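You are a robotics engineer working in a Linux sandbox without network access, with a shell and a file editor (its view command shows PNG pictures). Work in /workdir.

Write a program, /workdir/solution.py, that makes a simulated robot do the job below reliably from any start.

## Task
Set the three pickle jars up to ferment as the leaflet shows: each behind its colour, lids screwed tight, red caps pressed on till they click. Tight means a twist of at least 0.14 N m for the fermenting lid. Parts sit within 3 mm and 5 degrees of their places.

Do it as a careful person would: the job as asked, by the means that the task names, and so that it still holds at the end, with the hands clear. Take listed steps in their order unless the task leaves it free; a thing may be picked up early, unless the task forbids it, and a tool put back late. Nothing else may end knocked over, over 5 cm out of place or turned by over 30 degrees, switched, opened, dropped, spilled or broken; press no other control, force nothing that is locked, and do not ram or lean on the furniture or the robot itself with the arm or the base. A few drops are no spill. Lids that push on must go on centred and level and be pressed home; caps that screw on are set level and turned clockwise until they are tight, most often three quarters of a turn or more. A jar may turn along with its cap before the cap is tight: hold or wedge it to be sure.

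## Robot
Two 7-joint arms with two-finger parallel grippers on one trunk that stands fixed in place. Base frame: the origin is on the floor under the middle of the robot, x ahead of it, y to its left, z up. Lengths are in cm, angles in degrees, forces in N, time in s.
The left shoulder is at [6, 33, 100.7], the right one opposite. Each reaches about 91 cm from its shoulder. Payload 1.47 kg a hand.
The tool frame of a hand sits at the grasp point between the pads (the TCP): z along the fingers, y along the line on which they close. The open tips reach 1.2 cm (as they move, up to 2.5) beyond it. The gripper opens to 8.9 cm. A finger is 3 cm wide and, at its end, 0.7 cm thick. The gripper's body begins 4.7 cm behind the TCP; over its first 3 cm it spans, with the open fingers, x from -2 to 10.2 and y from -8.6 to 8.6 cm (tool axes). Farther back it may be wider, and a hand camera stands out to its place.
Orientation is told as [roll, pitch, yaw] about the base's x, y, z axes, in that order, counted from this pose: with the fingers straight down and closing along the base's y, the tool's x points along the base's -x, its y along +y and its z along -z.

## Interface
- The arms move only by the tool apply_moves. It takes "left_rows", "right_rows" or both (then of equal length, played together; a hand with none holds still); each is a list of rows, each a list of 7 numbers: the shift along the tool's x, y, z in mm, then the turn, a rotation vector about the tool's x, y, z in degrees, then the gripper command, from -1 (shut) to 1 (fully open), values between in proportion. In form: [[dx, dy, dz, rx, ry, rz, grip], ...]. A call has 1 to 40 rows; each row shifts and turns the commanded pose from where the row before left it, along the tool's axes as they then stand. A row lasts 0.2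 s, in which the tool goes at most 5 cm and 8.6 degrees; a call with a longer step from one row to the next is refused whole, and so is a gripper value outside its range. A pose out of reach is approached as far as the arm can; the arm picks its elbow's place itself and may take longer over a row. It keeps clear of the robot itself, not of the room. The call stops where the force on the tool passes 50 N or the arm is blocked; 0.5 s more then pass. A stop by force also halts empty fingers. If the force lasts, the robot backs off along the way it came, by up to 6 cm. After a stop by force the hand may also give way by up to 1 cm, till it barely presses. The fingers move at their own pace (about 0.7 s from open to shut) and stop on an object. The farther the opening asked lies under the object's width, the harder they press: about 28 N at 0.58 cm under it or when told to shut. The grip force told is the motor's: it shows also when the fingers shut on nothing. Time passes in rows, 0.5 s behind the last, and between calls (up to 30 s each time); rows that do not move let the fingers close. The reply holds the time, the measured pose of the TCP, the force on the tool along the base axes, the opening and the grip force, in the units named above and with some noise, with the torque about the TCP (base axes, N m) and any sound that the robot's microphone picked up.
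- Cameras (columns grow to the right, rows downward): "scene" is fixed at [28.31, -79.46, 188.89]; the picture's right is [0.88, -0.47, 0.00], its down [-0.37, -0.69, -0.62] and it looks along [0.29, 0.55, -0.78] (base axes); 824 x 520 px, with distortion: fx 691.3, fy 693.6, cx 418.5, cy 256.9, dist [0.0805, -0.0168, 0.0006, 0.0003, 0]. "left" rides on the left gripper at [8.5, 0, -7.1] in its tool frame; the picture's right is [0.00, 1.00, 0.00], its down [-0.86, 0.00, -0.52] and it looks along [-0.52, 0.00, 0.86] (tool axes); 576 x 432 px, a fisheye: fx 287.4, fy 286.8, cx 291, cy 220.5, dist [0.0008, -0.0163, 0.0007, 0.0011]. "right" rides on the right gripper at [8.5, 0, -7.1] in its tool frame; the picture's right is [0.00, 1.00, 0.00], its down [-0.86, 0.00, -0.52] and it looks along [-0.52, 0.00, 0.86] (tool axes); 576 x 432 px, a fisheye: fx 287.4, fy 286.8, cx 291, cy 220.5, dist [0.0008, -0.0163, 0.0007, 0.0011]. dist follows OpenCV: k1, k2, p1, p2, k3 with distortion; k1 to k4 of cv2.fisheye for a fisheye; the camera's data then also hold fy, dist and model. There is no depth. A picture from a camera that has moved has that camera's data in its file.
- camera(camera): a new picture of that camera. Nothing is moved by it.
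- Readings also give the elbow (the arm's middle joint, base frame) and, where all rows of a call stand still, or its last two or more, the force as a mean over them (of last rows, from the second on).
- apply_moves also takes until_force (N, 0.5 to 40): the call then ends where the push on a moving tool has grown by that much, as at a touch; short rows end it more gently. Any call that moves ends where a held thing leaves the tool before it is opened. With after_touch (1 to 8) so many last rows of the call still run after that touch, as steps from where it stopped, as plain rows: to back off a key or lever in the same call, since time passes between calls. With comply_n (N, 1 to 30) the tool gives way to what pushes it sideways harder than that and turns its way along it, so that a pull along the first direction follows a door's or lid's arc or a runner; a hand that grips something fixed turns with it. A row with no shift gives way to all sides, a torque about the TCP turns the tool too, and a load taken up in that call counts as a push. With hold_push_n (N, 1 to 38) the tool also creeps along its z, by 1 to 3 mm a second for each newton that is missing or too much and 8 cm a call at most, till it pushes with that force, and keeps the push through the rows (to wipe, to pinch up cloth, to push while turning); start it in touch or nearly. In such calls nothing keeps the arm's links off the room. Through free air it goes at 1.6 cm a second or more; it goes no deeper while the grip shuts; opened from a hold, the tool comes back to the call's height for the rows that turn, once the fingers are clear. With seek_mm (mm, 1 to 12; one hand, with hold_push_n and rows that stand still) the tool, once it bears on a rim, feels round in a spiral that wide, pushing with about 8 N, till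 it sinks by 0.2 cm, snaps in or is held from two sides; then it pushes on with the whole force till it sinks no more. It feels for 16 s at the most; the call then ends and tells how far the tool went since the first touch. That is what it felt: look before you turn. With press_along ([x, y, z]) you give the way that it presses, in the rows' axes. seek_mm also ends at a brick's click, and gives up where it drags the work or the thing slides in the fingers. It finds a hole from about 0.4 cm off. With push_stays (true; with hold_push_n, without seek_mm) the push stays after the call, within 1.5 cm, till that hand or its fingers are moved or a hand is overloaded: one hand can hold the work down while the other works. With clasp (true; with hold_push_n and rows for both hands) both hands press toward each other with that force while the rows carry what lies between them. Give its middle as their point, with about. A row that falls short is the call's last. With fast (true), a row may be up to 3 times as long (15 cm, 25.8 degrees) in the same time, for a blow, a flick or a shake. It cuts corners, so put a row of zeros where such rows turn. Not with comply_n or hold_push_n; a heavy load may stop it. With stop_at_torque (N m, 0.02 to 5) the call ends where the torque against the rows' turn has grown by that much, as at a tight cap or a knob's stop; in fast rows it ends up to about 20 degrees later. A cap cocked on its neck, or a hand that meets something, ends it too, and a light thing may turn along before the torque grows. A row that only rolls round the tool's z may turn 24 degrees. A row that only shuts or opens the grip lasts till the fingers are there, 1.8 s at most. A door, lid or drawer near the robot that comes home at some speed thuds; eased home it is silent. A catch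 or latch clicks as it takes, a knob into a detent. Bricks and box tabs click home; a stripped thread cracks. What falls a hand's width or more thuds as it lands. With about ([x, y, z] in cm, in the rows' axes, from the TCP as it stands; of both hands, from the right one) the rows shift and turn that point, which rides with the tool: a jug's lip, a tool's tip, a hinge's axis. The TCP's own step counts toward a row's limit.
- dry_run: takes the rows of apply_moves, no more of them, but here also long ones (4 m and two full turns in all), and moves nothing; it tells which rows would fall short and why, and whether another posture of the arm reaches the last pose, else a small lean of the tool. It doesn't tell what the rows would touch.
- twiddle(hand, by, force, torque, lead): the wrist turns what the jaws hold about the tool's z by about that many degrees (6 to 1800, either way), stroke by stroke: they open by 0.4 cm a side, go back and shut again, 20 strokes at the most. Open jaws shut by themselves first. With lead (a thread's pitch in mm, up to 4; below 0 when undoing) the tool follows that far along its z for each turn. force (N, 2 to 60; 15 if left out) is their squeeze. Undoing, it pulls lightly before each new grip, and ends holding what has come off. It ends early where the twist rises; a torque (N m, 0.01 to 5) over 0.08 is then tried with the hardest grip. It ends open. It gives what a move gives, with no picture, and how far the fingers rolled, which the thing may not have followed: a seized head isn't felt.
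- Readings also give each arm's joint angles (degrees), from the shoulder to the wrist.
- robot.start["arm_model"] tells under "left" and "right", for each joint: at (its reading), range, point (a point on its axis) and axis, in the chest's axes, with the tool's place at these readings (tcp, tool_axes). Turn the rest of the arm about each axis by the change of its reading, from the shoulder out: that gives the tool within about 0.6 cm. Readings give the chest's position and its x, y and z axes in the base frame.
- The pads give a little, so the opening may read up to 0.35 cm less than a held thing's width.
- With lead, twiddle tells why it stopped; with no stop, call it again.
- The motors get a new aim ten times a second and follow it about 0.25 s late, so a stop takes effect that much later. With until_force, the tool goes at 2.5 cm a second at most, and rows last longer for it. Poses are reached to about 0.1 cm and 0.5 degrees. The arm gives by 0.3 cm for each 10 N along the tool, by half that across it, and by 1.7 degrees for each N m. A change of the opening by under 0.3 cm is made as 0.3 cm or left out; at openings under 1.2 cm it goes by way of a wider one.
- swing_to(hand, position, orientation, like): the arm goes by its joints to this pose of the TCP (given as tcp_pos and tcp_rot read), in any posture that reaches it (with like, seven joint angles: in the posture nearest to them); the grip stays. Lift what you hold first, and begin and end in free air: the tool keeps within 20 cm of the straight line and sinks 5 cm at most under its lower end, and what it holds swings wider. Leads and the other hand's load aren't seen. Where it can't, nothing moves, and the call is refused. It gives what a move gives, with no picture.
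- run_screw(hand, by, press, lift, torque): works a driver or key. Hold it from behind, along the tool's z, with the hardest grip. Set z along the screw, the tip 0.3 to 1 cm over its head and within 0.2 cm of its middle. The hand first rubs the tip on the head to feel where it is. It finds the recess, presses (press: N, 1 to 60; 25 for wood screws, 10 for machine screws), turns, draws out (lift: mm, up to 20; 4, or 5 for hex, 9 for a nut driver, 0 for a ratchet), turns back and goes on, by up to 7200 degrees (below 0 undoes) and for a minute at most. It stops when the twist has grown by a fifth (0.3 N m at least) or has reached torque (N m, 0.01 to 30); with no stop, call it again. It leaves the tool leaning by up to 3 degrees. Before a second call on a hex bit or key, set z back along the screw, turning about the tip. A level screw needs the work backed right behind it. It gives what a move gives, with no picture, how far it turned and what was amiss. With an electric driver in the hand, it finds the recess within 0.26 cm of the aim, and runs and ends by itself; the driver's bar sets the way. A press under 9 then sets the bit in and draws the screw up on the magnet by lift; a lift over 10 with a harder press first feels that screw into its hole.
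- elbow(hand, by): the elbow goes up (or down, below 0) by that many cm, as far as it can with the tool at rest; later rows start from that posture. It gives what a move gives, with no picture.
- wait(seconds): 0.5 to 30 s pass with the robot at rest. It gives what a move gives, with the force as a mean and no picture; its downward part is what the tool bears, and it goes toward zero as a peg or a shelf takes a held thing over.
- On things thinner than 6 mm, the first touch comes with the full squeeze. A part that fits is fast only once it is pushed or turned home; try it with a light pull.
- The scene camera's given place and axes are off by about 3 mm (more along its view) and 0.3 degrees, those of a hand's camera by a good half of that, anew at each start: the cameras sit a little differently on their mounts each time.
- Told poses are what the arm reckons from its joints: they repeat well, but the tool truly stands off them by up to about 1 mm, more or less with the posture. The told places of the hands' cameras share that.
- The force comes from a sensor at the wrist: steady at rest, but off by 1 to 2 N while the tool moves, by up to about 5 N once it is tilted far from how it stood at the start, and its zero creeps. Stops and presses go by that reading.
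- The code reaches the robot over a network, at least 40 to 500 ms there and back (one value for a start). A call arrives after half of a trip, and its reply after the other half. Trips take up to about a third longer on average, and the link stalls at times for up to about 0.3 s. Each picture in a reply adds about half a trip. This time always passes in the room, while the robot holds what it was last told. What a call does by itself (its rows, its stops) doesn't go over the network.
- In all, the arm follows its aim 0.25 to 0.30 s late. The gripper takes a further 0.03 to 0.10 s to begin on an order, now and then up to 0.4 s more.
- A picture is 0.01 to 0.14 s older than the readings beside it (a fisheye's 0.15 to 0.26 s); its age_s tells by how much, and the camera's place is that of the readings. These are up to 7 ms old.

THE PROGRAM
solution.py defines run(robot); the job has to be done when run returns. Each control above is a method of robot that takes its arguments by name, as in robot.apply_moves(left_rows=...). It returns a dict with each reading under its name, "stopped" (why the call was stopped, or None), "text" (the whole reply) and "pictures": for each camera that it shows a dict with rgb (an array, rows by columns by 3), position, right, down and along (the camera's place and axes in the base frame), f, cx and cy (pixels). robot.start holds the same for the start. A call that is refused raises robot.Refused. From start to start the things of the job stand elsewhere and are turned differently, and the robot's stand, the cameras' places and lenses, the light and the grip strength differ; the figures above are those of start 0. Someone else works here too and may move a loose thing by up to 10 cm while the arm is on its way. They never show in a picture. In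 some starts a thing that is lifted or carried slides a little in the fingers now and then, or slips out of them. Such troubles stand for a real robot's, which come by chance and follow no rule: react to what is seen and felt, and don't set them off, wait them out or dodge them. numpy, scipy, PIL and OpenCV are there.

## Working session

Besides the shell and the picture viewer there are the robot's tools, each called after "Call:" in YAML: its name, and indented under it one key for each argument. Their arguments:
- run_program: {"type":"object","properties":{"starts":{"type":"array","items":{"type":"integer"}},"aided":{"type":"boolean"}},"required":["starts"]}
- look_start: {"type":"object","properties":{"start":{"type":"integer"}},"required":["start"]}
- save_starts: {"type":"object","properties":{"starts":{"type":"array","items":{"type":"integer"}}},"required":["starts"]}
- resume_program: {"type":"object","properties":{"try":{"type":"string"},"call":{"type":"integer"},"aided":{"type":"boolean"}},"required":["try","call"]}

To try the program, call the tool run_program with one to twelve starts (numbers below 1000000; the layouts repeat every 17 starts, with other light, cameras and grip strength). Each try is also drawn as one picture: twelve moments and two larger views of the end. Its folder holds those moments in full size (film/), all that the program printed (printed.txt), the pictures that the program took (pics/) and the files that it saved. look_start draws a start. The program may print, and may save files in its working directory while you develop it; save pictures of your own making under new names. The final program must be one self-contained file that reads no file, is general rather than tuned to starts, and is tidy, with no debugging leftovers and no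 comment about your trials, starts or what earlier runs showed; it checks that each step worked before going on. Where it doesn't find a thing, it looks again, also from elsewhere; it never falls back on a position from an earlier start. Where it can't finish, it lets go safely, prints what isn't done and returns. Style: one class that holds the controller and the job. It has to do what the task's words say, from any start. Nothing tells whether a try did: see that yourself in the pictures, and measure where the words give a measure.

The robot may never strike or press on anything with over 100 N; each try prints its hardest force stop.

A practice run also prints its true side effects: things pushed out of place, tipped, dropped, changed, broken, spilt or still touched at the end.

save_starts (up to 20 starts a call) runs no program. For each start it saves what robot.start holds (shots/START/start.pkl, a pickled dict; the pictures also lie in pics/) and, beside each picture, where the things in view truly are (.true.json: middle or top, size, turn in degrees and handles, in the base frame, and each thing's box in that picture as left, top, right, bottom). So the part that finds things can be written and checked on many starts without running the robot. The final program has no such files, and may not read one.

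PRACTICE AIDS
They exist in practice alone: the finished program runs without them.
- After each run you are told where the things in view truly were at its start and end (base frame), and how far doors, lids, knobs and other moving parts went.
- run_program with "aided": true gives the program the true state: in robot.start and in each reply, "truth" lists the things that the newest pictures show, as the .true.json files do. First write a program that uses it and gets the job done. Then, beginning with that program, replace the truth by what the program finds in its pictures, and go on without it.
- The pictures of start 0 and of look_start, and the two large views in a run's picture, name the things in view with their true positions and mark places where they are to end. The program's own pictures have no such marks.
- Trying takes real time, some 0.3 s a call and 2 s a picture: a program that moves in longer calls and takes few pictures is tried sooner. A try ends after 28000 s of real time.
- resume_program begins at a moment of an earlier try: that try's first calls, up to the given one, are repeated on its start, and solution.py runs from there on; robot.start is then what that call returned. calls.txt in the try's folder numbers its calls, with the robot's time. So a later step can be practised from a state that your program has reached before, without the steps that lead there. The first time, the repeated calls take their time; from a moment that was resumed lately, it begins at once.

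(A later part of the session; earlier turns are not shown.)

```bash
cd /workdir; cat dev/src/d_plan.py dev/src/e_next.py
```

```text
# ---------------------------------------------------------------- room for the hand

SHOULDER = {"left": np.array([6.0, 33.0, 100.7]), "right": np.array([6.0, -33.0, 100.7])}
LONGEST_STRETCH, WIDEST_TWIST = 63.8, 150.0
JAW_ROOM = 0.9
MARGINS = (0.2, 0.6, 1.2, 2.0)
SLABS = {"stand": (12.5, 5.5), "rack": (11.0, 1.85), "mat": (13.0, 12.0)}


def solids(part):
    """Convex pieces of a thing as points in the base frame."""
    def drum(radius, z0, z1):
        return np.vstack([circle(radius, z, 16)[:, 0] for z in (z0, (z0 + z1) / 2, z1)])

    if part.kind in SLABS:
        x, y = SLABS[part.kind]
        pieces = [box_points((-x, x), (-y, y), (0, HEIGHT[part.kind]))]
    elif part.kind == "jar":
        corners = box_points((-2.1, 2.1), (-2.1, 2.1), (0, 0))[::2]
        pieces = [np.vstack([drum(0.8, 0, 8.3) + corner for corner in corners]), drum(2.6, 8.3, 10)]
    elif part.kind == "lid":
        pieces = [drum(2.9, 0, 1.7), drum(1.0, 1.7, 2.7)]
    elif part.kind == "airlock":
        pieces = [drum(0.7, 0, 3.1), drum(1.7 if is_lying(part) else 1.9, 3.1, 9.4)]
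    else:
        pieces = [drum(RADIUS[part.kind], 0, HEIGHT[part.kind])]
    return [part.p + piece @ part.R.T for piece in pieces]


def height_maps(floor, things):
    """How high things stand over each cell, widened by each of the margins."""
    heights = floor.copy()
    for thing in things:
        if thing.kind == "leaflet":
            x, y, _ = np.moveaxis((plane_points(0) - thing.p) @ thing.R, -1, 0)
            slope = thing.p[2] + np.minimum(1.0 + 1.9 * y, 28)
            heights = np.float32(np.where((np.abs(x) < 22) & (y > -0.3), np.maximum(slope, heights), heights))
            continue
        for piece in solids(thing):
            hull = cv2.convexHull(np.round((piece[:, 1::-1] - CORNER[::-1]) / CELL).astype(np.int32))
            heights = np.maximum(heights, cv2.fillConvexPoly(np.zeros_like(heights), hull, piece[:, 2].max()))
    return np.stack([cv2.dilate(heights, disc(margin)) for margin in MARGINS], -1)


def depths(maps, points):
    """For each margin, how far the points would have to rise to be clear."""
    cells = np.clip(((points[:, :2] - CORNER) / CELL + 0.5).astype(int), 0, np.array(GRID) - 1)
    return (maps[cells[:, 0], cells[:, 1]] - points[:, 2:]).max(0)


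@lru_cache(maxsize=None)
def hand_points(*widths):
    """Points on the fingers at these openings, and a little outside the hand, camera and wrist."""
    boxes = [((-2.5, 3.5), (-5.4, 5.4), (-10, -4.3), 1.5), ((-4.2, 4.2), (-4.9, 4.9), (-21, -8), 2),
             ((-6, -4), (-2, 2), (-12, -7.7), 2), ((4, 11.3), (-2.3, 2.3), (-13, -6), 2),
             ((-6, 6), (-6, 6), (-32, -20), 2.4)]
    return np.vstack([box_points(*box) for box in boxes] + [p for w in widths for p in finger_pieces(w, 0.9)])


def wrist_frame(hand, p, z):
    """The tool axes at which the last joint is at its middle, and the place of the wrist."""
    flange = p - 24.7 * z
    outward = unit((flange - SHOULDER[hand]) * [1, 1, 0]) + 0.5 * Z
    x = unit(outward - (outward @ z) * z)
    return np.array([x, np.cross(z, x), z]).T, flange - 7.6 * x


def posture(hand, p, R):
    """How far the arm is stretched, and how far its last joint is twisted."""
    frame, wrist = wrist_frame(hand, p, R[:, 2])
    return np.linalg.norm(wrist - SHOULDER[hand]), heading(R[:, 0] @ frame)


def pose_cost(hand, p, R, width, maps, rise=5.0):
    """The price of gripping or letting go at a pose; infinite where the hand cannot be."""
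    stretch, twist = posture(hand, p, R)
    if stretch > LONGEST_STRETCH or abs(twist) > WIDEST_TWIST:
        return np.inf
    stretch = max(stretch, posture(hand, p + rise * Z, R)[0])
    if stretch > LONGEST_STRETCH:
        return np.inf
    points = p + hand_points(width, width + JAW_ROOM) @ R.T
    if R[2, 2] > -0.7:
        points = np.vstack([points, wrist_frame(hand, p, R[:, 2])[1] + box_points((-6, 6), (-6, 6), (-6, -6), 2.4)])
    blocked = depths(maps, points) > -0.1
    if blocked[0]:
        return np.inf
    return blocked @ [0, 6, 2, 0.7] + 0.3 * max(stretch - 60, 0) ** 2 + (twist / 70) ** 2


# ---------------------------------------------------------------- grasps

# The height on a part down to which the pads reach, and the leans of the hand from its axis.
PAD_DOWN_TO = {"jar": 5.4, "lid": 0.3, "airlock": 5.5, "float": 2.1, "cap": 0.28}
UPRIGHT_LEANS = {"jar": (0, 8, 16, 24, 32, 42), "lid": (0, 8, 16, 24, 32, 40), "cap": (0, 8, 16, 24, 32, 40),
                 "airlock": (28, 18, 38, 8, 48, 0, 60), "float": (12, 0, 24, 34, 44)}
LYING_LEANS = {"airlock": (72, 82, 62, 92, 102, 114, 126, 136), "float": (90, 82, 98, 106, 74, 116, 126)}


def hold(part, lean, spin, higher=0.0, flip=0):
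    """The part's pose in the tool frame when the hand leans from its axis and is spun round it."""
    R = aim(spin, lean).T
    axis, forward = R[:, 2], np.cross(R[:, 2], Y)
    radius = RADIUS[part.kind]

    def pad_extent(direction):
        return 1.25 * abs(direction[0]) + 1.65 * abs(direction[2]) + 0.25 * np.abs(direction).max()

    foot = (finger_reach(2 * radius) - 1.9) * Z - (pad_extent(axis) + PAD_DOWN_TO[part.kind] + higher) * axis
    if is_lying(part):
        past_axis = radius - 0.3 - (radius + 1.2) * abs(np.sin(np.radians(spin)))
        foot = foot + max(pad_extent(forward) - past_axis, 0) * forward
    return moved(part, turn(flip * Z) @ foot, turn(flip * Z) @ R)


def tool_pose(held, p, R):
    """Where the tool is when the part that it holds is at a pose."""
    return p - R @ held.R.T @ held.p, R @ held.R.T


def grasps(part, maps):
    """Every way for either hand to take a part, cheapest first."""
    long = part.kind == "airlock"
    if is_lying(part):
        leans = LYING_LEANS[part.kind]
        ways = product(leans, (0, -8, 8, -16, 16) if long else (0, -7, 7), (0, -1.6, 1.6) if long else (0,), (0, 180))
    else:
        leans = UPRIGHT_LEANS[part.kind]
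        ways = product(leans, range(0, 360, 90 if part.kind == "jar" else 15), (0, 1.6) if long else (0,), (0,))
    cheapest = {}
    for lean, spin, higher, flip in ways:
        held = hold(part, lean, spin, higher, flip)
        p, R = tool_pose(held, part.p, part.R)
        awkward = ((lean - leans[0]) / 18) ** 2 + 12 * abs(R[2, 1]) + 0.5 * abs(higher) + flip / 180
        for hand in SHOULDER:
            cost = awkward + pose_cost(hand, p, R, 2 * RADIUS[part.kind], maps)
            key = hand, lean, flip, spin * (part.kind == "jar")
            if cost < (cheapest[key].cost if key in cheapest else np.inf):
                cheapest[key] = Record(part=part, hand=hand, lean=lean, held=held, cost=cost)
    return sorted(cheapest.values(), key=lambda grasp: grasp.cost)


def best_move(options, p, attitudes, maps):
    """The cheapest pair of a grasp and an attitude in which to set the part down at p, or None."""
    best = None
    for grasp in options:
        if best and grasp.cost >= best.cost:
            break
        for R in attitudes:
            tool = tool_pose(grasp.held, p, R)
            if tool[1][2, 2] < 0.3 and tool[1][2, 0] > -0.6:
                cost = grasp.cost + pose_cost(grasp.hand, *tool, 2 * RADIUS[grasp.part.kind], maps)
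                if cost < (best.cost if best else np.inf):
                    best = Record(grasp=grasp, p=p, R=R, cost=cost)
    return best


def spun(step):
    return [turn(angle * Z) for angle in range(0, 360, step)]


def route(hand, start, end, cloud, maps, level, room):
    """Poses from one to another that keep some points of the tool frame over everything, but low."""
    (p0, R0), (p1, R1) = start, end
    twists = posture(hand, p0, R0)[1], posture(hand, p1, R1)[1]
    turning = max(abs(twists[1] - twists[0]), angle_between(R0[:, 2], R1[:, 2]))
    distance, best = np.linalg.norm((p1 - p0)[:2]), None
    for bow in (0, 5, -5, 10, -10) if distance > 6 else (0,):
        shares = np.linspace(0, 1, 2 + int(max(np.hypot(distance, 3 * bow) / 1.2, turning / 4)))
        poses = []
        for s in shares:
            p = p0 + s * (p1 - p0) + bow * np.sin(np.pi * s) * unit(np.cross(Z, p1 - p0))
            frame = wrist_frame(hand, p, unit((1 - s) * R0[:, 2] + s * R1[:, 2]))[0]
            R = frame @ turn((twists[0] + s * (twists[1] - twists[0])) * Z)
            poses.append((p + max(depths(maps, p + cloud @ R.T)[level] + room, 0) * Z, R))
        heights = roof(shares, np.array([p[2] for p, _ in poses]))
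        poses = [(np.r_[p[:2], z], R) for (p, R), z in zip(poses, heights)]
        excess = max(posture(hand, *pose)[0] for pose in poses) - LONGEST_STRETCH
        cost = heights.max() + 0.3 * abs(bow) + 20 * max(excess, 0)
        if best is None or cost < best[0]:
            best = cost, poses
    return best[1] + [end]


def roof(x, y):
    """The lowest arch over some points."""
    corners = [0]
    while corners[-1] < len(x) - 1:
        i = corners[-1]
        corners.append(i + 1 + int(np.argmax((y[i + 1:] - y[i]) / (x[i + 1:] - x[i]))))
    return np.interp(x, x[corners], y[corners])


# ---------------------------------------------------------------- choosing the next move

ORDER = ("jar", "lid", "airlock", "float", "cap")
# Heights of a part's foot over the stand's: at its first touch, when it is let go, and in the end.
TOUCH = {"jar": 3.4, "lid": 11.0, "airlock": 12.3, "float": 19.9, "cap": 19.9}
RELEASE = {"jar": 1.0, "lid": 10.0, "airlock": 10.5, "float": 18.1, "cap": 18.7}
SEAT = {"jar": 1.0, "lid": 9.6, "airlock": 10.5, "float": 15.0, "cap": 18.7}


def seat(scene, colour, kind, heights=SEAT):
    """A part in its place over the pocket behind a colour."""
    local = [POCKET_PITCH * (COLOURS.index(colour) - 1), 1.4, heights[kind]]
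    return Record(kind=kind, colour=colour if kind == "jar" else None,
                  p=scene.stand.p + scene.stand.R @ local, R=scene.stand.R)


def obstacles(scene, loose=None, built=None):
    """Height maps of the scene with these loose parts, and so many parts stacked at each colour."""
    stacks = [seat(scene, colour, kind) for colour, count in (built or scene.built).items() for kind in ORDER[:count]]
    return height_maps(scene.floor, scene.fixed + [scene.stand] + stacks + (scene.loose if loose is None else loose))


def others(scene, *parts):
    return [other for other in scene.loose if all(other is not part for part in parts)]


def obstacles_at_its_turn(scene, part):
    rank = ORDER.index(part.kind)
    later = [other for other in scene.loose if ORDER.index(other.kind) > rank]
    return obstacles(scene, later, dict.fromkeys(COLOURS, rank + 1))


def open_colours(scene, part):
    return [colour for colour in COLOURS
            if scene.built[colour] <= ORDER.index(part.kind) and part.colour in (None, colour)]


def seat_maps(scene, part, colour):
    """What is in the hand's way at a seat; the stack under the part itself is not."""
    rank = ORDER.index(part.kind)
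    built = {c: 0 if c == colour else max(scene.built[c], rank) for c in COLOURS}
    return obstacles(scene, [other for other in others(scene, part) if ORDER.index(other.kind) >= rank], built)


def move_to_seat(scene, options, colour, maps):
    if not options:
        return None
    goal = seat(scene, colour, options[0].part.kind, RELEASE)
    move = best_move(options, goal.p, [goal.R] if goal.kind == "jar" else spun(15), maps)
    if move:
        move.colour = colour
    return move


def free_spots(scene, part, maps):
    """Level, empty places on the table or a mat, the handiest first."""
    room = 3.0 if part.kind in ("jar", "airlock") else 2.0
    top = cv2.dilate(maps[..., -1], disc(room))
    level = (top - cv2.erode(maps[..., 0], disc(room + 1)) < 0.1) & (top < scene.table + 1.5)
    things = np.array([thing.p for thing in scene.fixed + [scene.stand] if thing.kind != "leaflet"])
    low, high = things[:, :2].min(0) - [11, 10], things[:, :2].max(0) + [0, 10]
    spots = [np.r_[point[:2], z] for point, z, flat in
             zip(*(array[::10, ::10].reshape(-1, *array.shape[2:]) for array in (plane_points(0), top, level)))
             if flat and np.all(point[:2] > low) and np.all(point[:2] < high)]
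    handy = np.array([60.0, (part.p[1] + scene.stand.p[1]) / 2])
    spread = []
    for spot in sorted(spots, key=lambda spot: np.linalg.norm(spot[:2] - handy)):
        if all(np.linalg.norm(spot - other) > 5 for other in spread):
            spread.append(spot)
    return spread


def move_aside(scene, part, options=None):
    """A move to a free place from which the part can be taken straight to its seat, or None."""
    now, later = obstacles(scene, others(scene, part)), obstacles_at_its_turn(scene, part)
    options = options or grasps(part, now)
    seats = {colour: seat_maps(scene, part, colour) for colour in open_colours(scene, part)}
    rests = [(0 * Z, [R]) for R in spun(15)] if part.kind == "jar" else [(0 * Z, spun(15))]
    if part.kind in LYING:
        tipped = [R @ turn(90 * Y) for R in spun(30)]
        rests += [(RADIUS[part.kind] * Z - HEIGHT[part.kind] / 2 * R[:, 2], [R]) for R in tipped]
    moves = []
    for spot in free_spots(scene, part, now) if options else ():
        for offset, attitudes in rests:
            move = best_move(options, spot + offset, attitudes, now)
            if move:
                resting = moved(part, move.p, move.R)
                again = grasps(resting, later)
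                onward = [move_to_seat(scene, again, colour, maps) for colour, maps in seats.items()]
                if any(onward):
                    wobbly = part.kind == "airlock" and not is_lying(resting)
                    move.cost += np.mean([step.cost if step else 15 for step in onward]) + 8 * wobbly
                    move.colour = None
                    moves.append(move)
        if len(moves) >= 8:
            break
    return min(moves, key=lambda move: move.cost, default=None)


def lowest_cost(options):
    return options[0].cost if options else np.inf


def make_way(scene, part):
    """A move that takes a part, or else a neighbour that hems it in, to a better place."""
    move = move_aside(scene, part)
    neighbours = [o for o in others(scene, part) if np.linalg.norm(middle(o) - middle(part)) < 14]
    groups = [[o] for o in neighbours] + [list(pair) for pair in permutations(neighbours, 2)]
    for group in groups:
        if not move and grasps(part, obstacles(scene, others(scene, part, *group))):
            move = move_aside(scene, group[0])
    return move


def next_move(scene, kind):
    """The next move toward seating the parts of a kind, or None if there is none."""
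    for part in scene.loose:
        if part.kind != kind and not hasattr(part, "settled"):
            part.settled = True
            late = lowest_cost(grasps(part, obstacles_at_its_turn(scene, part)))
            now = lowest_cost(grasps(part, obstacles(scene, others(scene, part)))) if late > 6 else late
            move = make_way(scene, part) if late == np.inf or late > now + 5 else None
            if move and move.cost + 2 < late:
                del part.settled
                return move
    parts = [part for part in scene.loose if part.kind == kind and open_colours(scene, part)]
    colours = [colour for colour in COLOURS if scene.built[colour] == ORDER.index(kind)]
    table = []
    for part in parts:
        options = grasps(part, obstacles(scene, others(scene, part)))
        table.append({colour: move_to_seat(scene, options, colour, seat_maps(scene, part, colour))
                      for colour in open_colours(scene, part)})
    table += [{}] * (len(colours) - len(table))
    plans = ([row.get(colour) for row, colour in zip(rows, colours)] for rows in permutations(table))
    plan = min(plans, key=lambda moves: sum(move.cost if move else 100 for move in moves))
    if any(plan):
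        return min(filter(None, plan), key=lambda move: 2 * move.grasp.cost - move.cost
                   - 0.05 * np.linalg.norm(move.p - SHOULDER[move.grasp.hand]))
    return next(filter(None, (make_way(scene, part) for part in parts)), None)


def move_anywhere(scene, grip):
    """A move that rids the hand of its load."""
    move = move_aside(scene, grip.part, [grip])
    if not move:
        raise RuntimeError(f"there is no free place for the {grip.part.kind}")
    return move


def best_stroke(scene, colour, ready):
    """The hand, its lean and the longest run of clockwise spins for screwing a lid."""
    lid, strokes = seat(scene, colour, "lid"), []
    maps = seat_maps(scene, lid, colour)
    for hand, lean in product(SHOULDER, (0, 10, 20, 30)):
        held = hold(lid, lean, 0)
        runs = [[]]
        for spin in heading(lid.p - SHOULDER[hand]) + np.arange(120, -121, -10):
            cost = pose_cost(hand, *tool_pose(held, lid.p, turn(spin * Z)), 2 * RADIUS["lid"], maps, rise=4.0)
            runs = runs[:-1] + [runs[-1] + [spin]] if cost < 8 else runs + [[]]
        spins = max(runs, key=len)
        if len(spins) > 2:
            strokes.append(Record(hand=hand, held=held, spins=spins,
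                                  cost=lean / 8 + 36 / (len(spins) - 1) - (hand in ready)))
    if not strokes:
        raise RuntimeError("no hand can turn the lid")
    return min(strokes, key=lambda stroke: stroke.cost)


def best_press(scene, colour):
    """The hand, the place of its lowest finger edge from the TCP, and its axes for pressing a cap."""
    cap, presses = seat(scene, colour, "cap"), []
    maps = seat_maps(scene, cap, colour)
    for hand, lean, aside in product(SHOULDER, (8, 16, 24, 32, 40), (0, -25, 25)):
        R = aim(heading(cap.p - SHOULDER[hand]) + aside, lean)
        tip = R @ [-1.15, 0, finger_reach(0) - 0.35] - 0.35 * Z
        cost = pose_cost(hand, cap.p + HEIGHT["cap"] * Z - tip, R, 0.0, maps, rise=3.0)
        presses.append((cost + (lean / 18) ** 2, hand, tip, R))
    return min(presses, key=lambda press: press[0])[1:]


def read_scene(views, built):
    """All that the views show: the fixtures, how far each stack has got, and the loose parts."""
    stands = search("stand", None, 1, views, [TABLE_HEIGHT], [])
    if not stands:
        return None
    table = stands[0].p[2]
    fixed = search("leaflet", None, 1, views, [table + 0.5], [])
    fixed += [moved(mat, np.r_[mat.p[:2], table], mat.R) for mat in search("mat", None, 2, views, [table], fixed)]
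    fixed += search("rack", None, 1, views, [table + 1], fixed)
    scene = Record(table=table, floor=np.float32(table + 8 * cloth_heaps(views, table)), stand=stands[0],
                   fixed=fixed, loose=[], built=dict(built))
    for colour in COLOURS:
        while scene.built[colour]:
            top = seat(scene, colour, ORDER[scene.built[colour] - 1])
            if fit_resting(top, near_views(top, views, 2), rise=0.2).score > LEAST_SCORE:
                break
            scene.built[colour] -= 1
    wanted = [("jar", colour, int(scene.built[colour] == 0)) for colour in COLOURS]
    wanted += [(kind, None, sum(count <= ORDER.index(kind) for count in scene.built.values()))
               for kind in ("lid", "cap", "float", "airlock")]
    for kind, colour, count in wanted:
        if count:
            scene.loose += search(kind, colour, count, views, [table, table + 1], stands + fixed + scene.loose)
    jars = [part for part in scene.loose if part.kind == "jar"]
    scene.loose = [face_label(part, views, jars) if part.kind == "jar" else
                   open_end_down(part, views) if part.kind == "float" and is_lying(part) else part
                   for part in scene.loose]
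    return scene
```

```bash
cd /workdir; cat dev/src/f_job.py dev/src/z_debug.py
```

```text
# ---------------------------------------------------------------- the controller and the job

TABLE_HEIGHT = 74.0
SIDE = {"left": 1, "right": -1}
EASY_POSTURE = [0.0, -5.0, 0.0, 110.0, 0.0, 55.0, 0.0]
# Rows of places from which the cameras look at the table: x and the hand's tilt.
SURVEYS = (((82, 20), (58, 25)), ((90, 32), (68, 18), (50, 35)), ((76, 10), (62, 40)))
TIGHT = 0.2
STILL = [0.0] * 6


class Fermenter:
    """Finds the parts with the hand cameras and stacks them on the stand, kind by kind."""

    def __init__(self, robot):
        self.robot, self.reply = robot, robot.start
        self.aims = {hand: self.pose(hand) for hand in SIDE}
        self.opening = dict.fromkeys(SIDE, OPEN)
        self.mount, self.gain = {}, {}
        self.parked = set()
        self.scene = None
        self.grip = None
        self.finished = set()
        self.heard = ""

    # ------------------------------------------------------------ readings and plain moves

    def pose(self, hand):
        R = Rotation.from_euler("xyz", self.reply[hand + "_tcp_rot"], degrees=True).as_matrix()
        return np.array(self.reply[hand + "_tcp_pos"]), R @ TOOL_DOWN

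    def force(self, hand):
        return np.array(self.reply[hand + "_contact_force"])

    def rows_through(self, hand, poses, speed, spin):
        (p, R), rows = self.aims[hand], []
        for next_p, next_R in poses:
            turning = turn_vector(R.T @ next_R)
            count = int(max(np.linalg.norm(next_p - p) / speed, np.linalg.norm(turning) / spin)) + 1
            for _ in range(count):
                rows.append([*(10 * (next_p - p) @ R / count), *(turning / count)])
                R = R @ turn(turning / count)
            p = next_p
        return rows

    def play(self, hand, rows, **options):
        """Sends rows to one arm and tells why they were cut short, if they were."""
        grip = float(np.clip(2 * self.opening[hand] / OPEN - 1, -1, 1))
        rows = [[float(value) for value in row] + [grip] for row in rows]
        for first in range(0, len(rows), 40):
            self.reply = self.robot.apply_moves(**{hand + "_rows": rows[first:first + 40]}, **options)
            self.heard += str(self.reply.get("heard", ""))
            if self.reply["stopped"]:
                break
        return self.reply["stopped"]

    def move(self, hand, poses, speed=2.5, spin=8.0, settle=0, **options):
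        """Moves through poses, at most so many cm and degrees in a row."""
        self.parked.discard(hand)
        stopped = self.play(hand, self.rows_through(hand, poses, speed, spin) + [STILL] * settle, **options)
        self.aims[hand] = self.pose(hand) if stopped else poses[-1]
        return stopped

    def shift(self, hand, by, **options):
        p, R = self.aims[hand]
        return self.move(hand, [(p + by, R)], **options)

    def jaws(self, hand, opening):
        self.opening[hand] = min(opening, OPEN)
        self.play(hand, [STILL])
        return self.reply[hand + "_width"]

    def travel(self, hand, p, R):
        """Goes to a pose in free air, keeping the hand and its load over everything on the way."""
        for other in set(SIDE) - {hand} - self.parked:
            self.park(other)
        self.fly(hand, p, R)

    def fly(self, hand, p, R):
        cloud, loaded = hand_points(round(self.reply[hand + "_width"], 1)), self.grip and self.grip.hand == hand
        if loaded:
            cloud = np.vstack([cloud, *solids(self.grip.held)])
        maps = obstacles(self.scene) if self.scene else np.full((*GRID, len(MARGINS)), TABLE_HEIGHT + 15)
        poses = route(hand, self.aims[hand], (p, R), cloud, maps, *((2, 0.9) if loaded else (3, 1.4)))
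        stopped = self.move(hand, poses[:1] + poses[::2] + poses[-2:], settle=1)
        if stopped:
            raise RuntimeError(f"the {hand} hand was stopped on its way: {stopped}")
        reached = self.pose(hand)
        if np.linalg.norm(reached[0] - p) > 0.12 or np.linalg.norm(turn_vector(reached[1].T @ R)) > 0.5:
            if any("out of reach" in key for key in self.reply):
                raise RuntimeError(f"the {hand} hand fell short of its goal")
            self.aims[hand] = reached
            self.move(hand, [(p, R)], settle=1)

    def swing_to_rest(self, hand):
        """Brings an arm that is high up to its resting place, in an easy posture."""
        p, R = np.array([48.0, 48.0 * SIDE[hand], 106.0]), aim(20 * SIDE[hand], 10)
        angles = Rotation.from_matrix(R @ TOOL_DOWN).as_euler("xyz", degrees=True)
        self.reply = self.robot.swing_to(hand=hand, position=p.tolist(), orientation=angles.tolist(),
                                         like=[20.0 * SIDE[hand]] + EASY_POSTURE[1:])
        self.aims[hand] = self.pose(hand)
        self.parked.add(hand)

    def park(self, hand):
        self.fly(hand, np.array([48.0, 48.0 * SIDE[hand], 106.0]), aim(20 * SIDE[hand], 10))
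        self.swing_to_rest(hand)

    # ------------------------------------------------------------ looking

    def snapshot(self, hand):
        picture = self.robot.camera(camera=hand)["pictures"][hand]
        return picture, *self.pose(hand), self.reply[hand + "_width"]

    def look(self, hand):
        return make_view(*self.snapshot(hand), self.mount[hand], self.gain[hand])

    def sweep(self, rows):
        """Pictures of the whole table; the first sweep also calibrates the cameras."""
        views = []
        height = 110.0 if self.scene and max(self.scene.built.values()) > 2 else 106.0
        for hand, columns in (("right", [-40, -22, -4]), ("left", [50, 32, 14])):
            shots = []
            for x, tilt in rows:
                for y in columns:
                    self.travel(hand, np.array([x, y, height]) - aim(0, tilt) @ CAMERA, aim(0, tilt))
                    if self.opening[hand] < OPEN:
                        self.jaws(hand, OPEN)
                    shots.append(self.snapshot(hand))
                columns.reverse()
            if hand not in self.mount:
                raw = [make_view(*shot, np.zeros(6), 1.0) for shot in shots]
                self.mount[hand], self.gain[hand] = mount_error(raw), white_balance(raw)
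            views += [make_view(*shot, self.mount[hand], self.gain[hand]) for shot in shots]
        return views

    def survey(self):
        """Finds everything anew, looking from more places for as long as something is missing."""
        views = []
        for rows in SURVEYS:
            views += self.sweep(rows)
            scene = read_scene(views, self.scene.built if self.scene else dict.fromkeys(COLOURS, 0))
            if scene:
                self.scene = scene
                found = len(scene.loose) + sum(scene.built.values())
                doubts = rows is SURVEYS[0] and not all(getattr(part, "sure", True) for part in scene.loose)
                if found == len(ORDER) * len(COLOURS) and not doubts:
                    return
        if not self.scene:
            raise RuntimeError("the stand is not to be seen")

    def confirm(self, part, views):
        """Measures a loose part where it was last seen."""
        seen = fit_resting(part, views, rise=0.03)
        if seen.score < LEAST_SCORE or not right_colour(seen, views[-1:]):
            raise RuntimeError(f"the {part.kind} is not where it was")
        part.p, part.R = seen.p, seen.R

    def look_with_load(self):
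        """Measures how the held part sits in the fingers, and gives the view of what lies beyond it."""
        hand, held = self.grip.hand, self.grip.held
        if self.reply[hand + "_width"] < 2 * RADIUS[held.kind] - 0.55:
            raise RuntimeError(f"the {held.kind} has left the fingers")
        view = self.look(hand)
        self.grip.held = held = fit_held(held, view)
        view.load = held
        for piece in solids(held):
            blank(view, view.p + piece @ view.R.T)
        return view

    def held_foot(self):
        p, R = self.pose(self.grip.hand)
        return p + R @ self.grip.held.p

    # ------------------------------------------------------------ taking and setting down

    def pick(self, grasp):
        hand, part, width = grasp.hand, grasp.part, 2 * RADIUS[grasp.part.kind]
        p, R = tool_pose(grasp.held, part.p, part.R)
        rise = np.vstack(solids(part))[:, 2].max() + 1.5 - (p + hand_points(width) @ R.T)[:, 2].min()
        self.travel(hand, p + min(rise, 7.0) * Z, R)
        self.jaws(hand, width + JAW_ROOM)
        views = [self.look(hand)]
        self.confirm(part, views)
        p, R = tool_pose(grasp.held, part.p, part.R)
        if self.move(hand, [(p + (min(rise, 7.0) - 1) * Z, R), (p, R)], speed=0.5, settle=1, until_force=6):
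            raise RuntimeError(f"something is in the way of the fingers at the {part.kind}")
        self.confirm(part, [self.look(hand)])
        if abs(self.jaws(hand, width - 0.9) - width + 0.1) > 0.4:
            raise RuntimeError(f"the fingers did not close on the {part.kind}")
        p, R = self.pose(hand)
        held = moved(part, (part.p - p) @ R * [1, 0, 1], grasp.held.R)
        self.grip = Record(hand=hand, part=part, held=held, cost=0.0)
        self.scene.loose = others(self.scene, part)

    def carry(self, p, R):
        self.travel(self.grip.hand, *tool_pose(self.grip.held, p, R))

    def lower(self, z, force):
        """Lowers the held part to a height or till it bears; tells how far over that height it is."""
        self.shift(self.grip.hand, (z - self.held_foot()[2]) * Z, speed=0.2, until_force=force)
        return self.held_foot()[2] - z

    def let_go(self):
        """Opens the fingers and lifts them off the part."""
        hand, held = self.grip.hand, self.grip.held
        p, R = self.pose(hand)
        part = moved(held, p + R @ held.p, R @ held.R)
        self.grip = None
        width = self.jaws(hand, 2 * RADIUS[part.kind] + JAW_ROOM)
        tips = p + np.vstack(finger_pieces(width)) @ R.T
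        self.shift(hand, (np.vstack(solids(part))[:, 2].max() + 1.5 - tips[:, 2].min()) * Z, speed=1.0, settle=1)
        return part

    def set_down(self, move):
        """Puts the held part on a free place."""
        self.carry(move.p + 1.5 * Z, move.R)
        self.look_with_load()
        self.carry(move.p + 1.0 * Z, move.R)
        if self.lower(move.p[2] - 0.25, 2.0) > 0.7:
            raise RuntimeError("something is in the way at the free place")
        part = self.let_go()
        part.settled = True
        self.scene.loose.append(moved(part, np.r_[part.p[:2], move.p[2]], move.R))

    # ------------------------------------------------------------ seating the parts

    def measure_top(self, colour, views):
        """The uppermost part at a colour, or the stand if its pocket is empty, as the views show it."""
        count = self.scene.built[colour]
        top = seat(self.scene, colour, ORDER[count - 1 - (count == 4)]) if count else self.scene.stand
        seen = fit_widely(top, views)
        if seen.score < LEAST_SCORE:
            raise RuntimeError(f"the {top.kind} is not where it was")
        if count:
            return seen
        self.scene.stand = seen
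        return seat(self.scene, colour, "jar")

    def line_up(self, move):
        """Brings the held part just over its seat, going by what the hand's camera shows of both."""
        kind, views = self.grip.held.kind, []
        over = seat(self.scene, move.colour, kind, TOUCH).p + Z
        R = tool_pose(self.grip.held, over, move.R)[1]
        for offset in (1.5 * Z - 3.5 * unit(np.cross(Z, R[:, 1])), 0 * Z):
            self.carry(over + offset, move.R)
            views.append(self.look_with_load())
            below = self.measure_top(move.colour, views)
            over[:2] = below.p[:2]
            if kind == "jar":
                move.R = below.R
        hand = self.grip.hand
        self.aims[hand] = self.pose(hand)
        self.move(hand, [tool_pose(self.grip.held, over - 0.5 * Z, move.R)], speed=0.3)

    def insert(self, move):
        """Lowers the held part into its seat, feeling for it if the part bears on a rim."""
        hand, kind = self.grip.hand, self.grip.held.kind
        for _ in range(3):
            self.line_up(move)
            goal = seat(self.scene, move.colour, kind, RELEASE).p[2]
            beyond = 0.0 if kind == "float" else 0.3
            if self.lower(goal - beyond, 3.0) > beyond + 0.35:
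                down = -Z @ self.aims[hand][1]
                self.play(hand, [STILL] * 10, hold_push_n=8, seek_mm=4, press_along=down.tolist())
                self.aims[hand] = self.pose(hand)
            if self.held_foot()[2] < goal + 0.35:
                return
            self.shift(hand, 2 * Z, speed=0.5)
        raise RuntimeError(f"the {kind} does not go into its seat")

    def press(self, hand, most, click=False):
        """Pushes straight down, by steps, up to a force or a click, and then eases off."""
        self.play(hand, [STILL] * 2)
        (start, R), rest, self.heard = self.pose(hand), self.force(hand), ""
        for _ in range(14):
            push = (self.force(hand) - rest)[2]
            p = self.pose(hand)[0]
            if push > most - 1 or (click and self.clicked()) or p[2] < start[2] - 1.0:
                break
            if self.shift(hand, (start - p) * [1, 1, 0] - min(0.45, (most - push) / 12) * Z, speed=0.25, settle=2):
                break
        self.move(hand, [(start, R)], speed=0.5)
        return self.clicked()

    def clicked(self):
        return "snap" in self.heard or "click" in self.heard

    def seat_part(self, move):
        hand, kind = self.grip.hand, self.grip.held.kind
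        self.insert(move)
        if kind == "airlock":
            self.press(hand, 15)
        if kind == "cap" and self.press(hand, 26, click=True):
            self.finished.add((move.colour, "cap"))
        self.let_go()
        self.scene.built[move.colour] += 1
        seen = fit_widely(seat(self.scene, move.colour, kind, RELEASE if kind == "lid" else SEAT), [self.look(hand)])
        if seen.score < LEAST_SCORE:
            raise RuntimeError(f"the {kind} does not show in its seat")

    def twist(self, hand, axis):
        """The torque on the hand about the upright line through a point."""
        lever = (self.pose(hand)[0] - axis) / 100
        return self.reply[hand + "_ft_torque"][2] + np.cross(lever, self.force(hand))[2]

    def tighten(self, colour):
        """Screws a lid down in strokes till the twist shows that it is tight."""
        lid = seat(self.scene, colour, "lid", RELEASE)
        stroke = best_stroke(self.scene, colour, set(SIDE) - self.parked)
        hand, width = stroke.hand, 2 * RADIUS["lid"]

        def at(spin, rise=0.0):
            return tool_pose(stroke.held, lid.p + rise * Z, turn(spin * Z))

        self.travel(hand, *at(stroke.spins[0], 4.0))
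        self.jaws(hand, width + JAW_ROOM)
        lid = fit_widely(lid, [self.look(hand)])
        if lid.score < LEAST_SCORE:
            raise RuntimeError("the lid is not on its jar")
        turned = 0.0
        while turned < 1100:
            if self.move(hand, [at(stroke.spins[0])], speed=0.5, settle=1, until_force=6):
                raise RuntimeError("something is in the way of the fingers at the lid")
            lid = fit_resting(lid, [self.look(hand)], rise=0.05)
            self.move(hand, [at(stroke.spins[0])], settle=3)
            rest = self.twist(hand, lid.p)
            if abs(self.jaws(hand, width - 0.9) - width + 0.1) > 0.4:
                raise RuntimeError("the fingers did not close on the lid")
            path = [at(spin, -0.1 - 0.4 * (stroke.spins[0] - spin) / 360) for spin in stroke.spins]
            stopped = self.move(hand, path, spin=5.1, stop_at_torque=TIGHT)
            if stopped:
                self.play(hand, [STILL] * 4)
                print("twist", self.twist(hand, lid.p) - rest)
            self.jaws(hand, width + JAW_ROOM)
            if stopped:
                self.finished.add((colour, "lid"))
                self.shift(hand, 4 * Z)
                return
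            turned += stroke.spins[0] - stroke.spins[-1]
            self.move(hand, [at(spin) for spin in stroke.spins[::-1]])
        raise RuntimeError("the lid does not get tight")

    def press_cap(self, colour):
        """Presses a cap home with the tips of the shut fingers."""
        cap = seat(self.scene, colour, "cap")
        hand, tip, R = best_press(self.scene, colour)
        self.travel(hand, cap.p + (HEIGHT["cap"] + 3) * Z - tip, R)
        self.jaws(hand, OPEN)
        cap = fit_widely(cap, [self.look(hand)])
        if cap.score < LEAST_SCORE:
            raise RuntimeError("the cap is not on its airlock")
        self.jaws(hand, 0.0)
        top = cap.p + HEIGHT["cap"] * Z - tip
        self.move(hand, [(top + Z, R), (top - 0.5 * Z, R)], speed=0.3, until_force=3)
        clicked = self.press(hand, 40, click=True)
        self.shift(hand, 3 * Z)
        if not clicked:
            raise RuntimeError("the cap did not click")
        self.finished.add((colour, "cap"))

    # ------------------------------------------------------------ the job

    def undone(self):
        """What is left to do, in the leaflet's order: a colour, a kind and whether it is in place."""
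        return [(colour, kind, self.scene.built[colour] > rank) for rank, kind in enumerate(ORDER)
                for colour in COLOURS if self.scene.built[colour] <= rank
                or (kind in ("lid", "cap") and (colour, kind) not in self.finished)]

    def step(self):
        tasks = self.undone()
        kind = tasks[0][1]
        for colour, other, in_place in tasks:
            if other == kind and in_place:
                return self.tighten(colour) if kind == "lid" else self.press_cap(colour)
        move = next_move(self.scene, kind)
        if not move:
            raise RuntimeError(f"there is no way to bring a {kind} to its seat")
        self.pick(move.grasp)
        return self.seat_part(move) if move.colour else self.set_down(move)

    def free_hands(self):
        """Sets down what is still held and lifts the hands clear."""
        if self.grip:
            hand, held = self.grip.hand, self.grip.held
            if self.jaws(hand, self.opening[hand]) > 2 * RADIUS[held.kind] - 0.55:
                self.set_down(move_anywhere(self.scene, self.grip))
            self.grip = None
        for hand in set(SIDE) - self.parked:
            self.jaws(hand, self.reply[hand + "_width"] + JAW_ROOM)
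            self.shift(hand, 4 * Z, speed=1.0)
            self.park(hand)

    def run(self):
        for hand in SIDE:
            self.swing_to_rest(hand)
        for _ in range(TRIES):
            try:
                self.free_hands()
                self.survey()
                while self.undone():
                    self.step()
                break
            except (RuntimeError, self.robot.Refused) as trouble:
                print("Starting over from a new look:", trouble)
        self.free_hands()
        for colour, kind, in_place in self.undone():
            print(f"Not done: the {kind} at {colour} is not", "fast." if in_place else "in place.")


TRIES = 3


def run(robot):
    Fermenter(robot).run()


# ================================================================ development logging
import pickle, builtins, traceback, time as _time
np.set_printoptions(precision=2, suppress=True, linewidth=200)
_S = Record(truth=[], n=0, looks=[], calls=0, quiet=0)
def _log(*a):
    with open("log.txt", "a") as f: builtins.print(*a, file=f)
def print(*a):
    _log("PRINT", *a); builtins.print(str(" ".join(map(str, a)))[-110:])
_NAME = {'cap':'dust cap','float':'airlock float','lid':'fermenting lid','airlock':'airlock','stand':'jar stand','purple':'red cabbage jar','orange':'carrot jar','green':'gherkin jar'}
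def _err(part):
    C = [t for t in _S.truth if t['name'] == _NAME.get(part.colour or part.kind)]
    s = f"{part.colour or ''}{part.kind} {middle(part)} sc {getattr(part,'score',0):.2f} tilt {angle_between(part.R[:,2],Z):.1f}"
    if not C: return s
    t = min(C, key=lambda t: np.linalg.norm(t['centre'] - middle(part)))
    return s + f" ERR {middle(part) - t['centre']} ttilt {t['tilt']}" + (f" dyaw {wrap(heading(part.R[:,0]) - t['yaw']):.1f}" if part.kind in ('jar', 'stand') else f" tyaw {t['yaw']}")
class _Robot:
    def __init__(s, r): s.r = r; s.start = r.start; s.Refused = r.Refused
    def __getattr__(s, name):
        def call(**kw):
            _S.calls += 1
            try: L = getattr(s.r, name)(**kw)
            except s.Refused as e: _log("  REFUSED", name, e); raise
            if name == 'camera':
                _S.truth = L.get('truth') or []; _S.n = _S.calls; return L
            h = kw.get('hand') or ('left' if 'left_rows' in kw else 'right')
            extra = {k[:50]: str(v)[:70] for k, v in L.items() if not k.startswith(('left_', 'right_', 'chest')) and k not in ('text', 'truth', 'pictures', 'time', 'stopped') and 'joints allow' not in k and 'stopped' not in k}
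            _log(f"  .{_S.calls} t{L['time']:.0f} {name[:2]} {h[0]}{len(kw.get(h+'_rows',[]))}", *[f"{k[:5]}={v}" for k, v in kw.items() if np.isscalar(v) and k != 'hand'], np.array(L[h+'_tcp_pos']), L[h+'_tcp_rot'], 'F', L[h+'_contact_force'], 'T', L[h+'_ft_torque'], 'w', L[h+'_width'], 'q', [round(q) for q in L[h+'_joint angles']], (L['stopped'] or '')[8:100], extra or '')
            return L
        return call
def _wrap_method(name, before=None, after=None):
    f = getattr(Fermenter, name)
    def g(self, *a, **k):
        if before: _log(name.upper(), before(self, *a, **k))
        r = f(self, *a, **k)
        if after:
            t = after(self, r, *a, **k)
            if t: _log(' ' + name, t)
        return r
    setattr(Fermenter, name, g)
def _wrap_function(name, after):
    f = globals()[name]
    def g(*a, **k):
        r = f(*a, **k); t = after(r, *a, **k)
        if t: _log(' ' + name, f'#{_S.n}', t)
        return r
    globals()[name] = g
def _keep(tag, part, views, start=None):
    _S.looks.append((tag, part, [v.n for v in views], start, _S.truth))
def _fit_resting(r, part, views, rise=0.5):
    if not _S.quiet:
        _keep('rest', r, views, part); return _err(r) + f" moved {r.p - part.p}"
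def _fit_held(r, held, view, *a):
    w = moved(r, view.p + view.R @ r.p, view.R @ r.R); _keep('held', w, [view], held)
    return _err(w) + f" slid {r.p - held.p} {turn_vector(r.R @ held.R.T)[1]:.1f}"
_shots = {}
def _make_view(r, picture, p, R, width, mount, gain):
    r.n = picture['n']; _shots[r.n] = ({k: v for k, v in picture.items() if k != 'rgb'}, p, R, width, mount, gain)
_wrap_function('fit_resting', _fit_resting); _wrap_function('fit_held', _fit_held); _wrap_function('make_view', _make_view)
_read_scene = read_scene
def read_scene(views, *a):
    _S.quiet = 1; sc = _read_scene(views, *a); _S.quiet = 0
    if sc:
        _log('SCENE', [v.n for v in views], sc.built, *[f"\n    {p.colour or ''}{p.kind} {middle(p)} {p.score:.2f} {'L' * int(is_lying(p))} {getattr(p, 'sure', '')}" for p in [sc.stand] + sc.fixed + sc.loose])
        if not any(sc.built.values()): pickle.dump(sc, open('scene.pkl', 'wb'))
    return sc
def _snap(self, r, hand): r[0]['n'] = _S.n; r[0]['hand'] = hand
_wrap_method('snapshot', after=_snap)
_wrap_method('pick', lambda s, g: f"{g.part.colour or ''}{g.part.kind} {middle(g.part)} {g.hand} lean {g.lean} cost {g.cost:.1f}")
_wrap_method('set_down', lambda s, m: f"{m.p}")
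_wrap_method('line_up', lambda s, m, *a: m.colour)
_wrap_method('tighten', lambda s, c: c); _wrap_method('press_cap', lambda s, c: c); _wrap_method('press', lambda s, *a, **k: a)
_wrap_method('lower', after=lambda s, r, *a, **k: f"{r:.2f} foot {s.held_foot()}")
def run(robot):
    try: Fermenter(_Robot(robot)).run()
    except Exception: print("CRASH", traceback.format_exc())
    pickle.dump((_shots, _S.looks), open('looks.pkl', 'wb')); _log('END cpu', _time.process_time())
```

```bash
cd /workdir; cat dev/lib.py dev/sub.py dev/looks.py dev/t3.py; tail -20 runs/010_start12/log.txt | cut -c1-260; ls runs/010_start12 runs/010_start12/pics | head -50; head -12 runs/010_start12/calls.txt | cut -c1-200
```

```text
import glob, os, pickle, sys
_d=os.path.dirname(os.path.abspath(__file__))
for _f in sorted(glob.glob(_d+'/src/[a-y]_*.py')): exec(compile(open(_f).read(),_f,'exec'))
from cam import survey, tile
def load(run):
    V,T=survey(run);out=[]
    for vs in (V[:6],V[6:]):
        views=[make_view(v,*v['pose'],OPEN,np.zeros(6),1) for v in vs]
        e,g=mount_error(views),white_balance(views)
        out+=[make_view(v,*v['pose'],OPEN,e,g) for v in vs]
    return out,T
NAME={'cap':'dust cap','float':'airlock float','lid':'fermenting lid','airlock':'airlock','stand':'jar stand','purple':'red cabbage jar','orange':'carrot jar','green':'gherkin jar'}
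def vs_truth(part,T):
    n=NAME.get(part.colour if part.kind=='jar' else part.kind);C=[t for t in T if t['name']==n]
    if not C: return None,np.zeros(3)
    t=min(C,key=lambda t:np.linalg.norm(t['centre']-middle(part)));return t,middle(part)-t['centre']
def draw(view,parts,at=None,size=50,zoom=4,name=None):
    im=np.clip(view.rgb[...,::-1],0,255).astype(np.uint8) if name is None else np.clip(filtered(view,name)*2.5,0,255).astype(np.uint8)[...,None].repeat(3,2)
    c=project(view,middle(parts[0]) if at is None else at)
    M=np.array([[zoom,0,(size-c[0])*zoom],[0,zoom,(size-c[1])*zoom]]);im=cv2.warpAffine(im,M,(int(2*size*zoom),)*2,flags=cv2.INTER_CUBIC)
    for part in parts:
        f=match_edges(part,view,2)
        if f:
            for q,o,w in zip(project(view,f[0]),f[2],f[3]):
                w=w*np.exp(-(o/2)**2);cv2.circle(im,tuple(int(round(x)) for x in M@[*q,1]),1,(255*(1-w),255*w,255*(1-w)),-1)
    return im
np.set_printoptions(precision=2,suppress=True,linewidth=170)
def sub(f,a,b,n=1):
    f='/workdir/dev/src/'+f if '/' not in f else f
    s=open(f).read(); assert a in s,(f,a[:80]); assert n==0 or s.count(a)==n,(f,s.count(a),a[:80]); open(f,'w').write(s.replace(a,b))
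def between(f,a,b,new):
    f='/workdir/dev/src/'+f
    s=open(f).read(); i=s.index(a); j=s.index(b,i+1) if b else len(s); open(f,'w').write(s[:i]+new+s[j:])
# looks.py run size zoom cols n1 n2 ... : overlays of the fits made on pictures n
import sys; sys.path.insert(0,'dev')
from lib import *
def looks(run):
    shots,L=pickle.load(open(f'runs/{run}/looks.pkl','rb'))
    def view(n):
        pic,*a=shots[n];pic=dict(pic,rgb=cv2.imread(f"runs/{run}/pics/{n:03d}_{pic['hand']}.png")[...,::-1]);v=make_view(pic,*a);v.n=n;return v
    return view,L
if __name__=='__main__':
    ims=[];size,zoom,cols=int(sys.argv[1]),float(sys.argv[2]),int(sys.argv[3])
    for a in sys.argv[4:]:
        if '_' in a: view,L=looks(a);continue
        n=int(a);v=view(n);P=[l[1] for l in L if l[2][-1]==n]
        best={}
        for l in L:
            if l[2][-1]==n and (l[0] not in best or l[1].score>best[l[0]].score): best[l[0]]=l[1]
        P=list(best.values())
        im=draw(v,P,at=None if P else v.p+v.R@[0,0,3],size=size,zoom=zoom);cv2.putText(im,a,(4,16),0,.6,(255,255,0),2);ims.append(im)
    cv2.imwrite('dev/a.png',tile(ims,cols))
import sys,time; sys.path.insert(0,'dev')
import lib; from lib import *
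from multiprocessing import Pool
cv2.setNumThreads(1)
def simulate(sc):
    o='';t0=time.time()
    for n in range(30):
        r=min(sc.built.values())
        if r==5: break
        m=next_move(sc,ORDER[r])
        if not m: o+=f' STUCK {ORDER[r]} {[np.round(middle(p)[:2]) for p in sc.loose if p.kind==ORDER[r]]}';break
        p=m.grasp.part;sc.loose=others(sc,p);g=m.grasp
        if m.colour: sc.built[m.colour]+=1;o+=f" {p.kind[0].upper()}{m.colour[0]}:{g.hand[0]}{g.lean}:{m.cost:.0f}"
        else:
            q=moved(p,m.p,m.R);q.settled=True;sc.loose.append(q);o+=f" <{p.kind}{np.round(middle(p)[:2])}{'SL'[int(is_lying(p))]}>{np.round(middle(q)[:2])}{'SL'[int(is_lying(q))]} {g.hand[0]}{g.lean}:{g.cost:.0f}/{m.cost:.0f}>"
    return o+' %.0fs'%(time.time()-t0)
def scene(s):
    if os.path.exists(f'dev/scene{s}.pkl'): return pickle.load(open(f'dev/scene{s}.pkl','rb'))
    K=pickle.load(open(f'runs/009_start{s}/found.pkl','rb'));st=[k for k in K if k.kind=='stand'][0]
    for k in K:
        if k.kind=='mat': k.p[2]=st.p[2]
    return Record(table=st.p[2],floor=np.full(GRID,st.p[2],np.float32),stand=st,fixed=[k for k in K if k.kind in('mat','rack','leaflet')],loose=[k for k in K if k.kind in RADIUS],built=dict.fromkeys(COLOURS,0))
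def one(s): return f'{s}'+simulate(scene(s))
if __name__=='__main__':
    for o in Pool(2).imap(one,sys.argv[1:] or range(12)): print(o)
  .85 t192 ap r5 [ 86.16 -12.5   97.04] [-0.2, 32.3, -179.9] F [-0.3, 0.4, -0.7] T [-0.04, -0.09, -0.04] w 8.88 q [17, 68, -3, 23, -6, 58, 18]  {'right hand out of reach, approached as far as the ': 'row 3 (row 3: the arm is stretched; short by 0.9 cm and 0.0 
  .86 t199 ap r30 [ 47.75 -56.67 103.33] [-0.3, 10.3, 160.0] F [-0.1, 0.2, -0.1] T [-0.03, -0.01, -0.01] w 8.88 q [-14, -8, -15, 117, 0, 60, -10]  
  .87 t201 ap r5 [ 47.97 -47.97 105.92] [0.1, 10.2, 160.4] F [0.0, 0.0, -0.1] T [0.0, 0.0, 0.0] w 8.88 q [-10, -15, -8, 120, -3, 65, 2]  
  .88 t202 sw r0 [ 48.01 -48.02 106.03] [0.1, 10.1, 159.9] F [0.0, 0.4, -0.2] T [-0.05, 0.01, -0.01] w 8.88 q [-19, -15, -1, 120, 0, 65, 1]  
PRINT Not done: the jar at purple is not in place.
PRINT Not done: the jar at orange is not in place.
PRINT Not done: the jar at green is not in place.
PRINT Not done: the lid at purple is not in place.
PRINT Not done: the lid at orange is not in place.
PRINT Not done: the lid at green is not in place.
PRINT Not done: the airlock at purple is not in place.
PRINT Not done: the airlock at orange is not in place.
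PRINT Not done: the airlock at green is not in place.
PRINT Not done: the float at purple is not in place.
PRINT Not done: the float at orange is not in place.
PRINT Not done: the float at green is not in place.
PRINT Not done: the cap at purple is not in place.
PRINT Not done: the cap at orange is not in place.
PRINT Not done: the cap at green is not in place.
END cpu 30.55427147
runs/010_start12:
calls.txt
film
film.png
log.txt
looks.pkl
pics
printed.txt
scene.pkl
solution.py

runs/010_start12/pics:
000_left.json
000_left.png
000_right.json
000_right.png
000_scene.json
000_scene.png
007_right.json
007_right.png
009_right.json
009_right.png
012_right.json
012_right.png
014_right.json
014_right.png
017_right.json
017_right.png
020_right.json
020_right.png
026_left.json
026_left.png
029_left.json
029_left.png
032_left.json
032_left.png
034_left.json
034_left.png
037_left.json
037_left.png
039_left.json
039_left.png
046_right.json
046_right.png
050_right.json
050_right.png
061_right.json
061_right.png
063_right.json
063_right.png
1 4.0 s swing_to
2 7.5 s swing_to
3 11.8 s apply_moves
4 12.8 s apply_moves
5 12.9 s camera
6 16.3 s apply_moves
7 16.4 s camera
8 19.8 s apply_moves
9 19.9 s camera
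10 23.6 s apply_moves
11 23.7 s camera
12 27.1 s apply_moves
```

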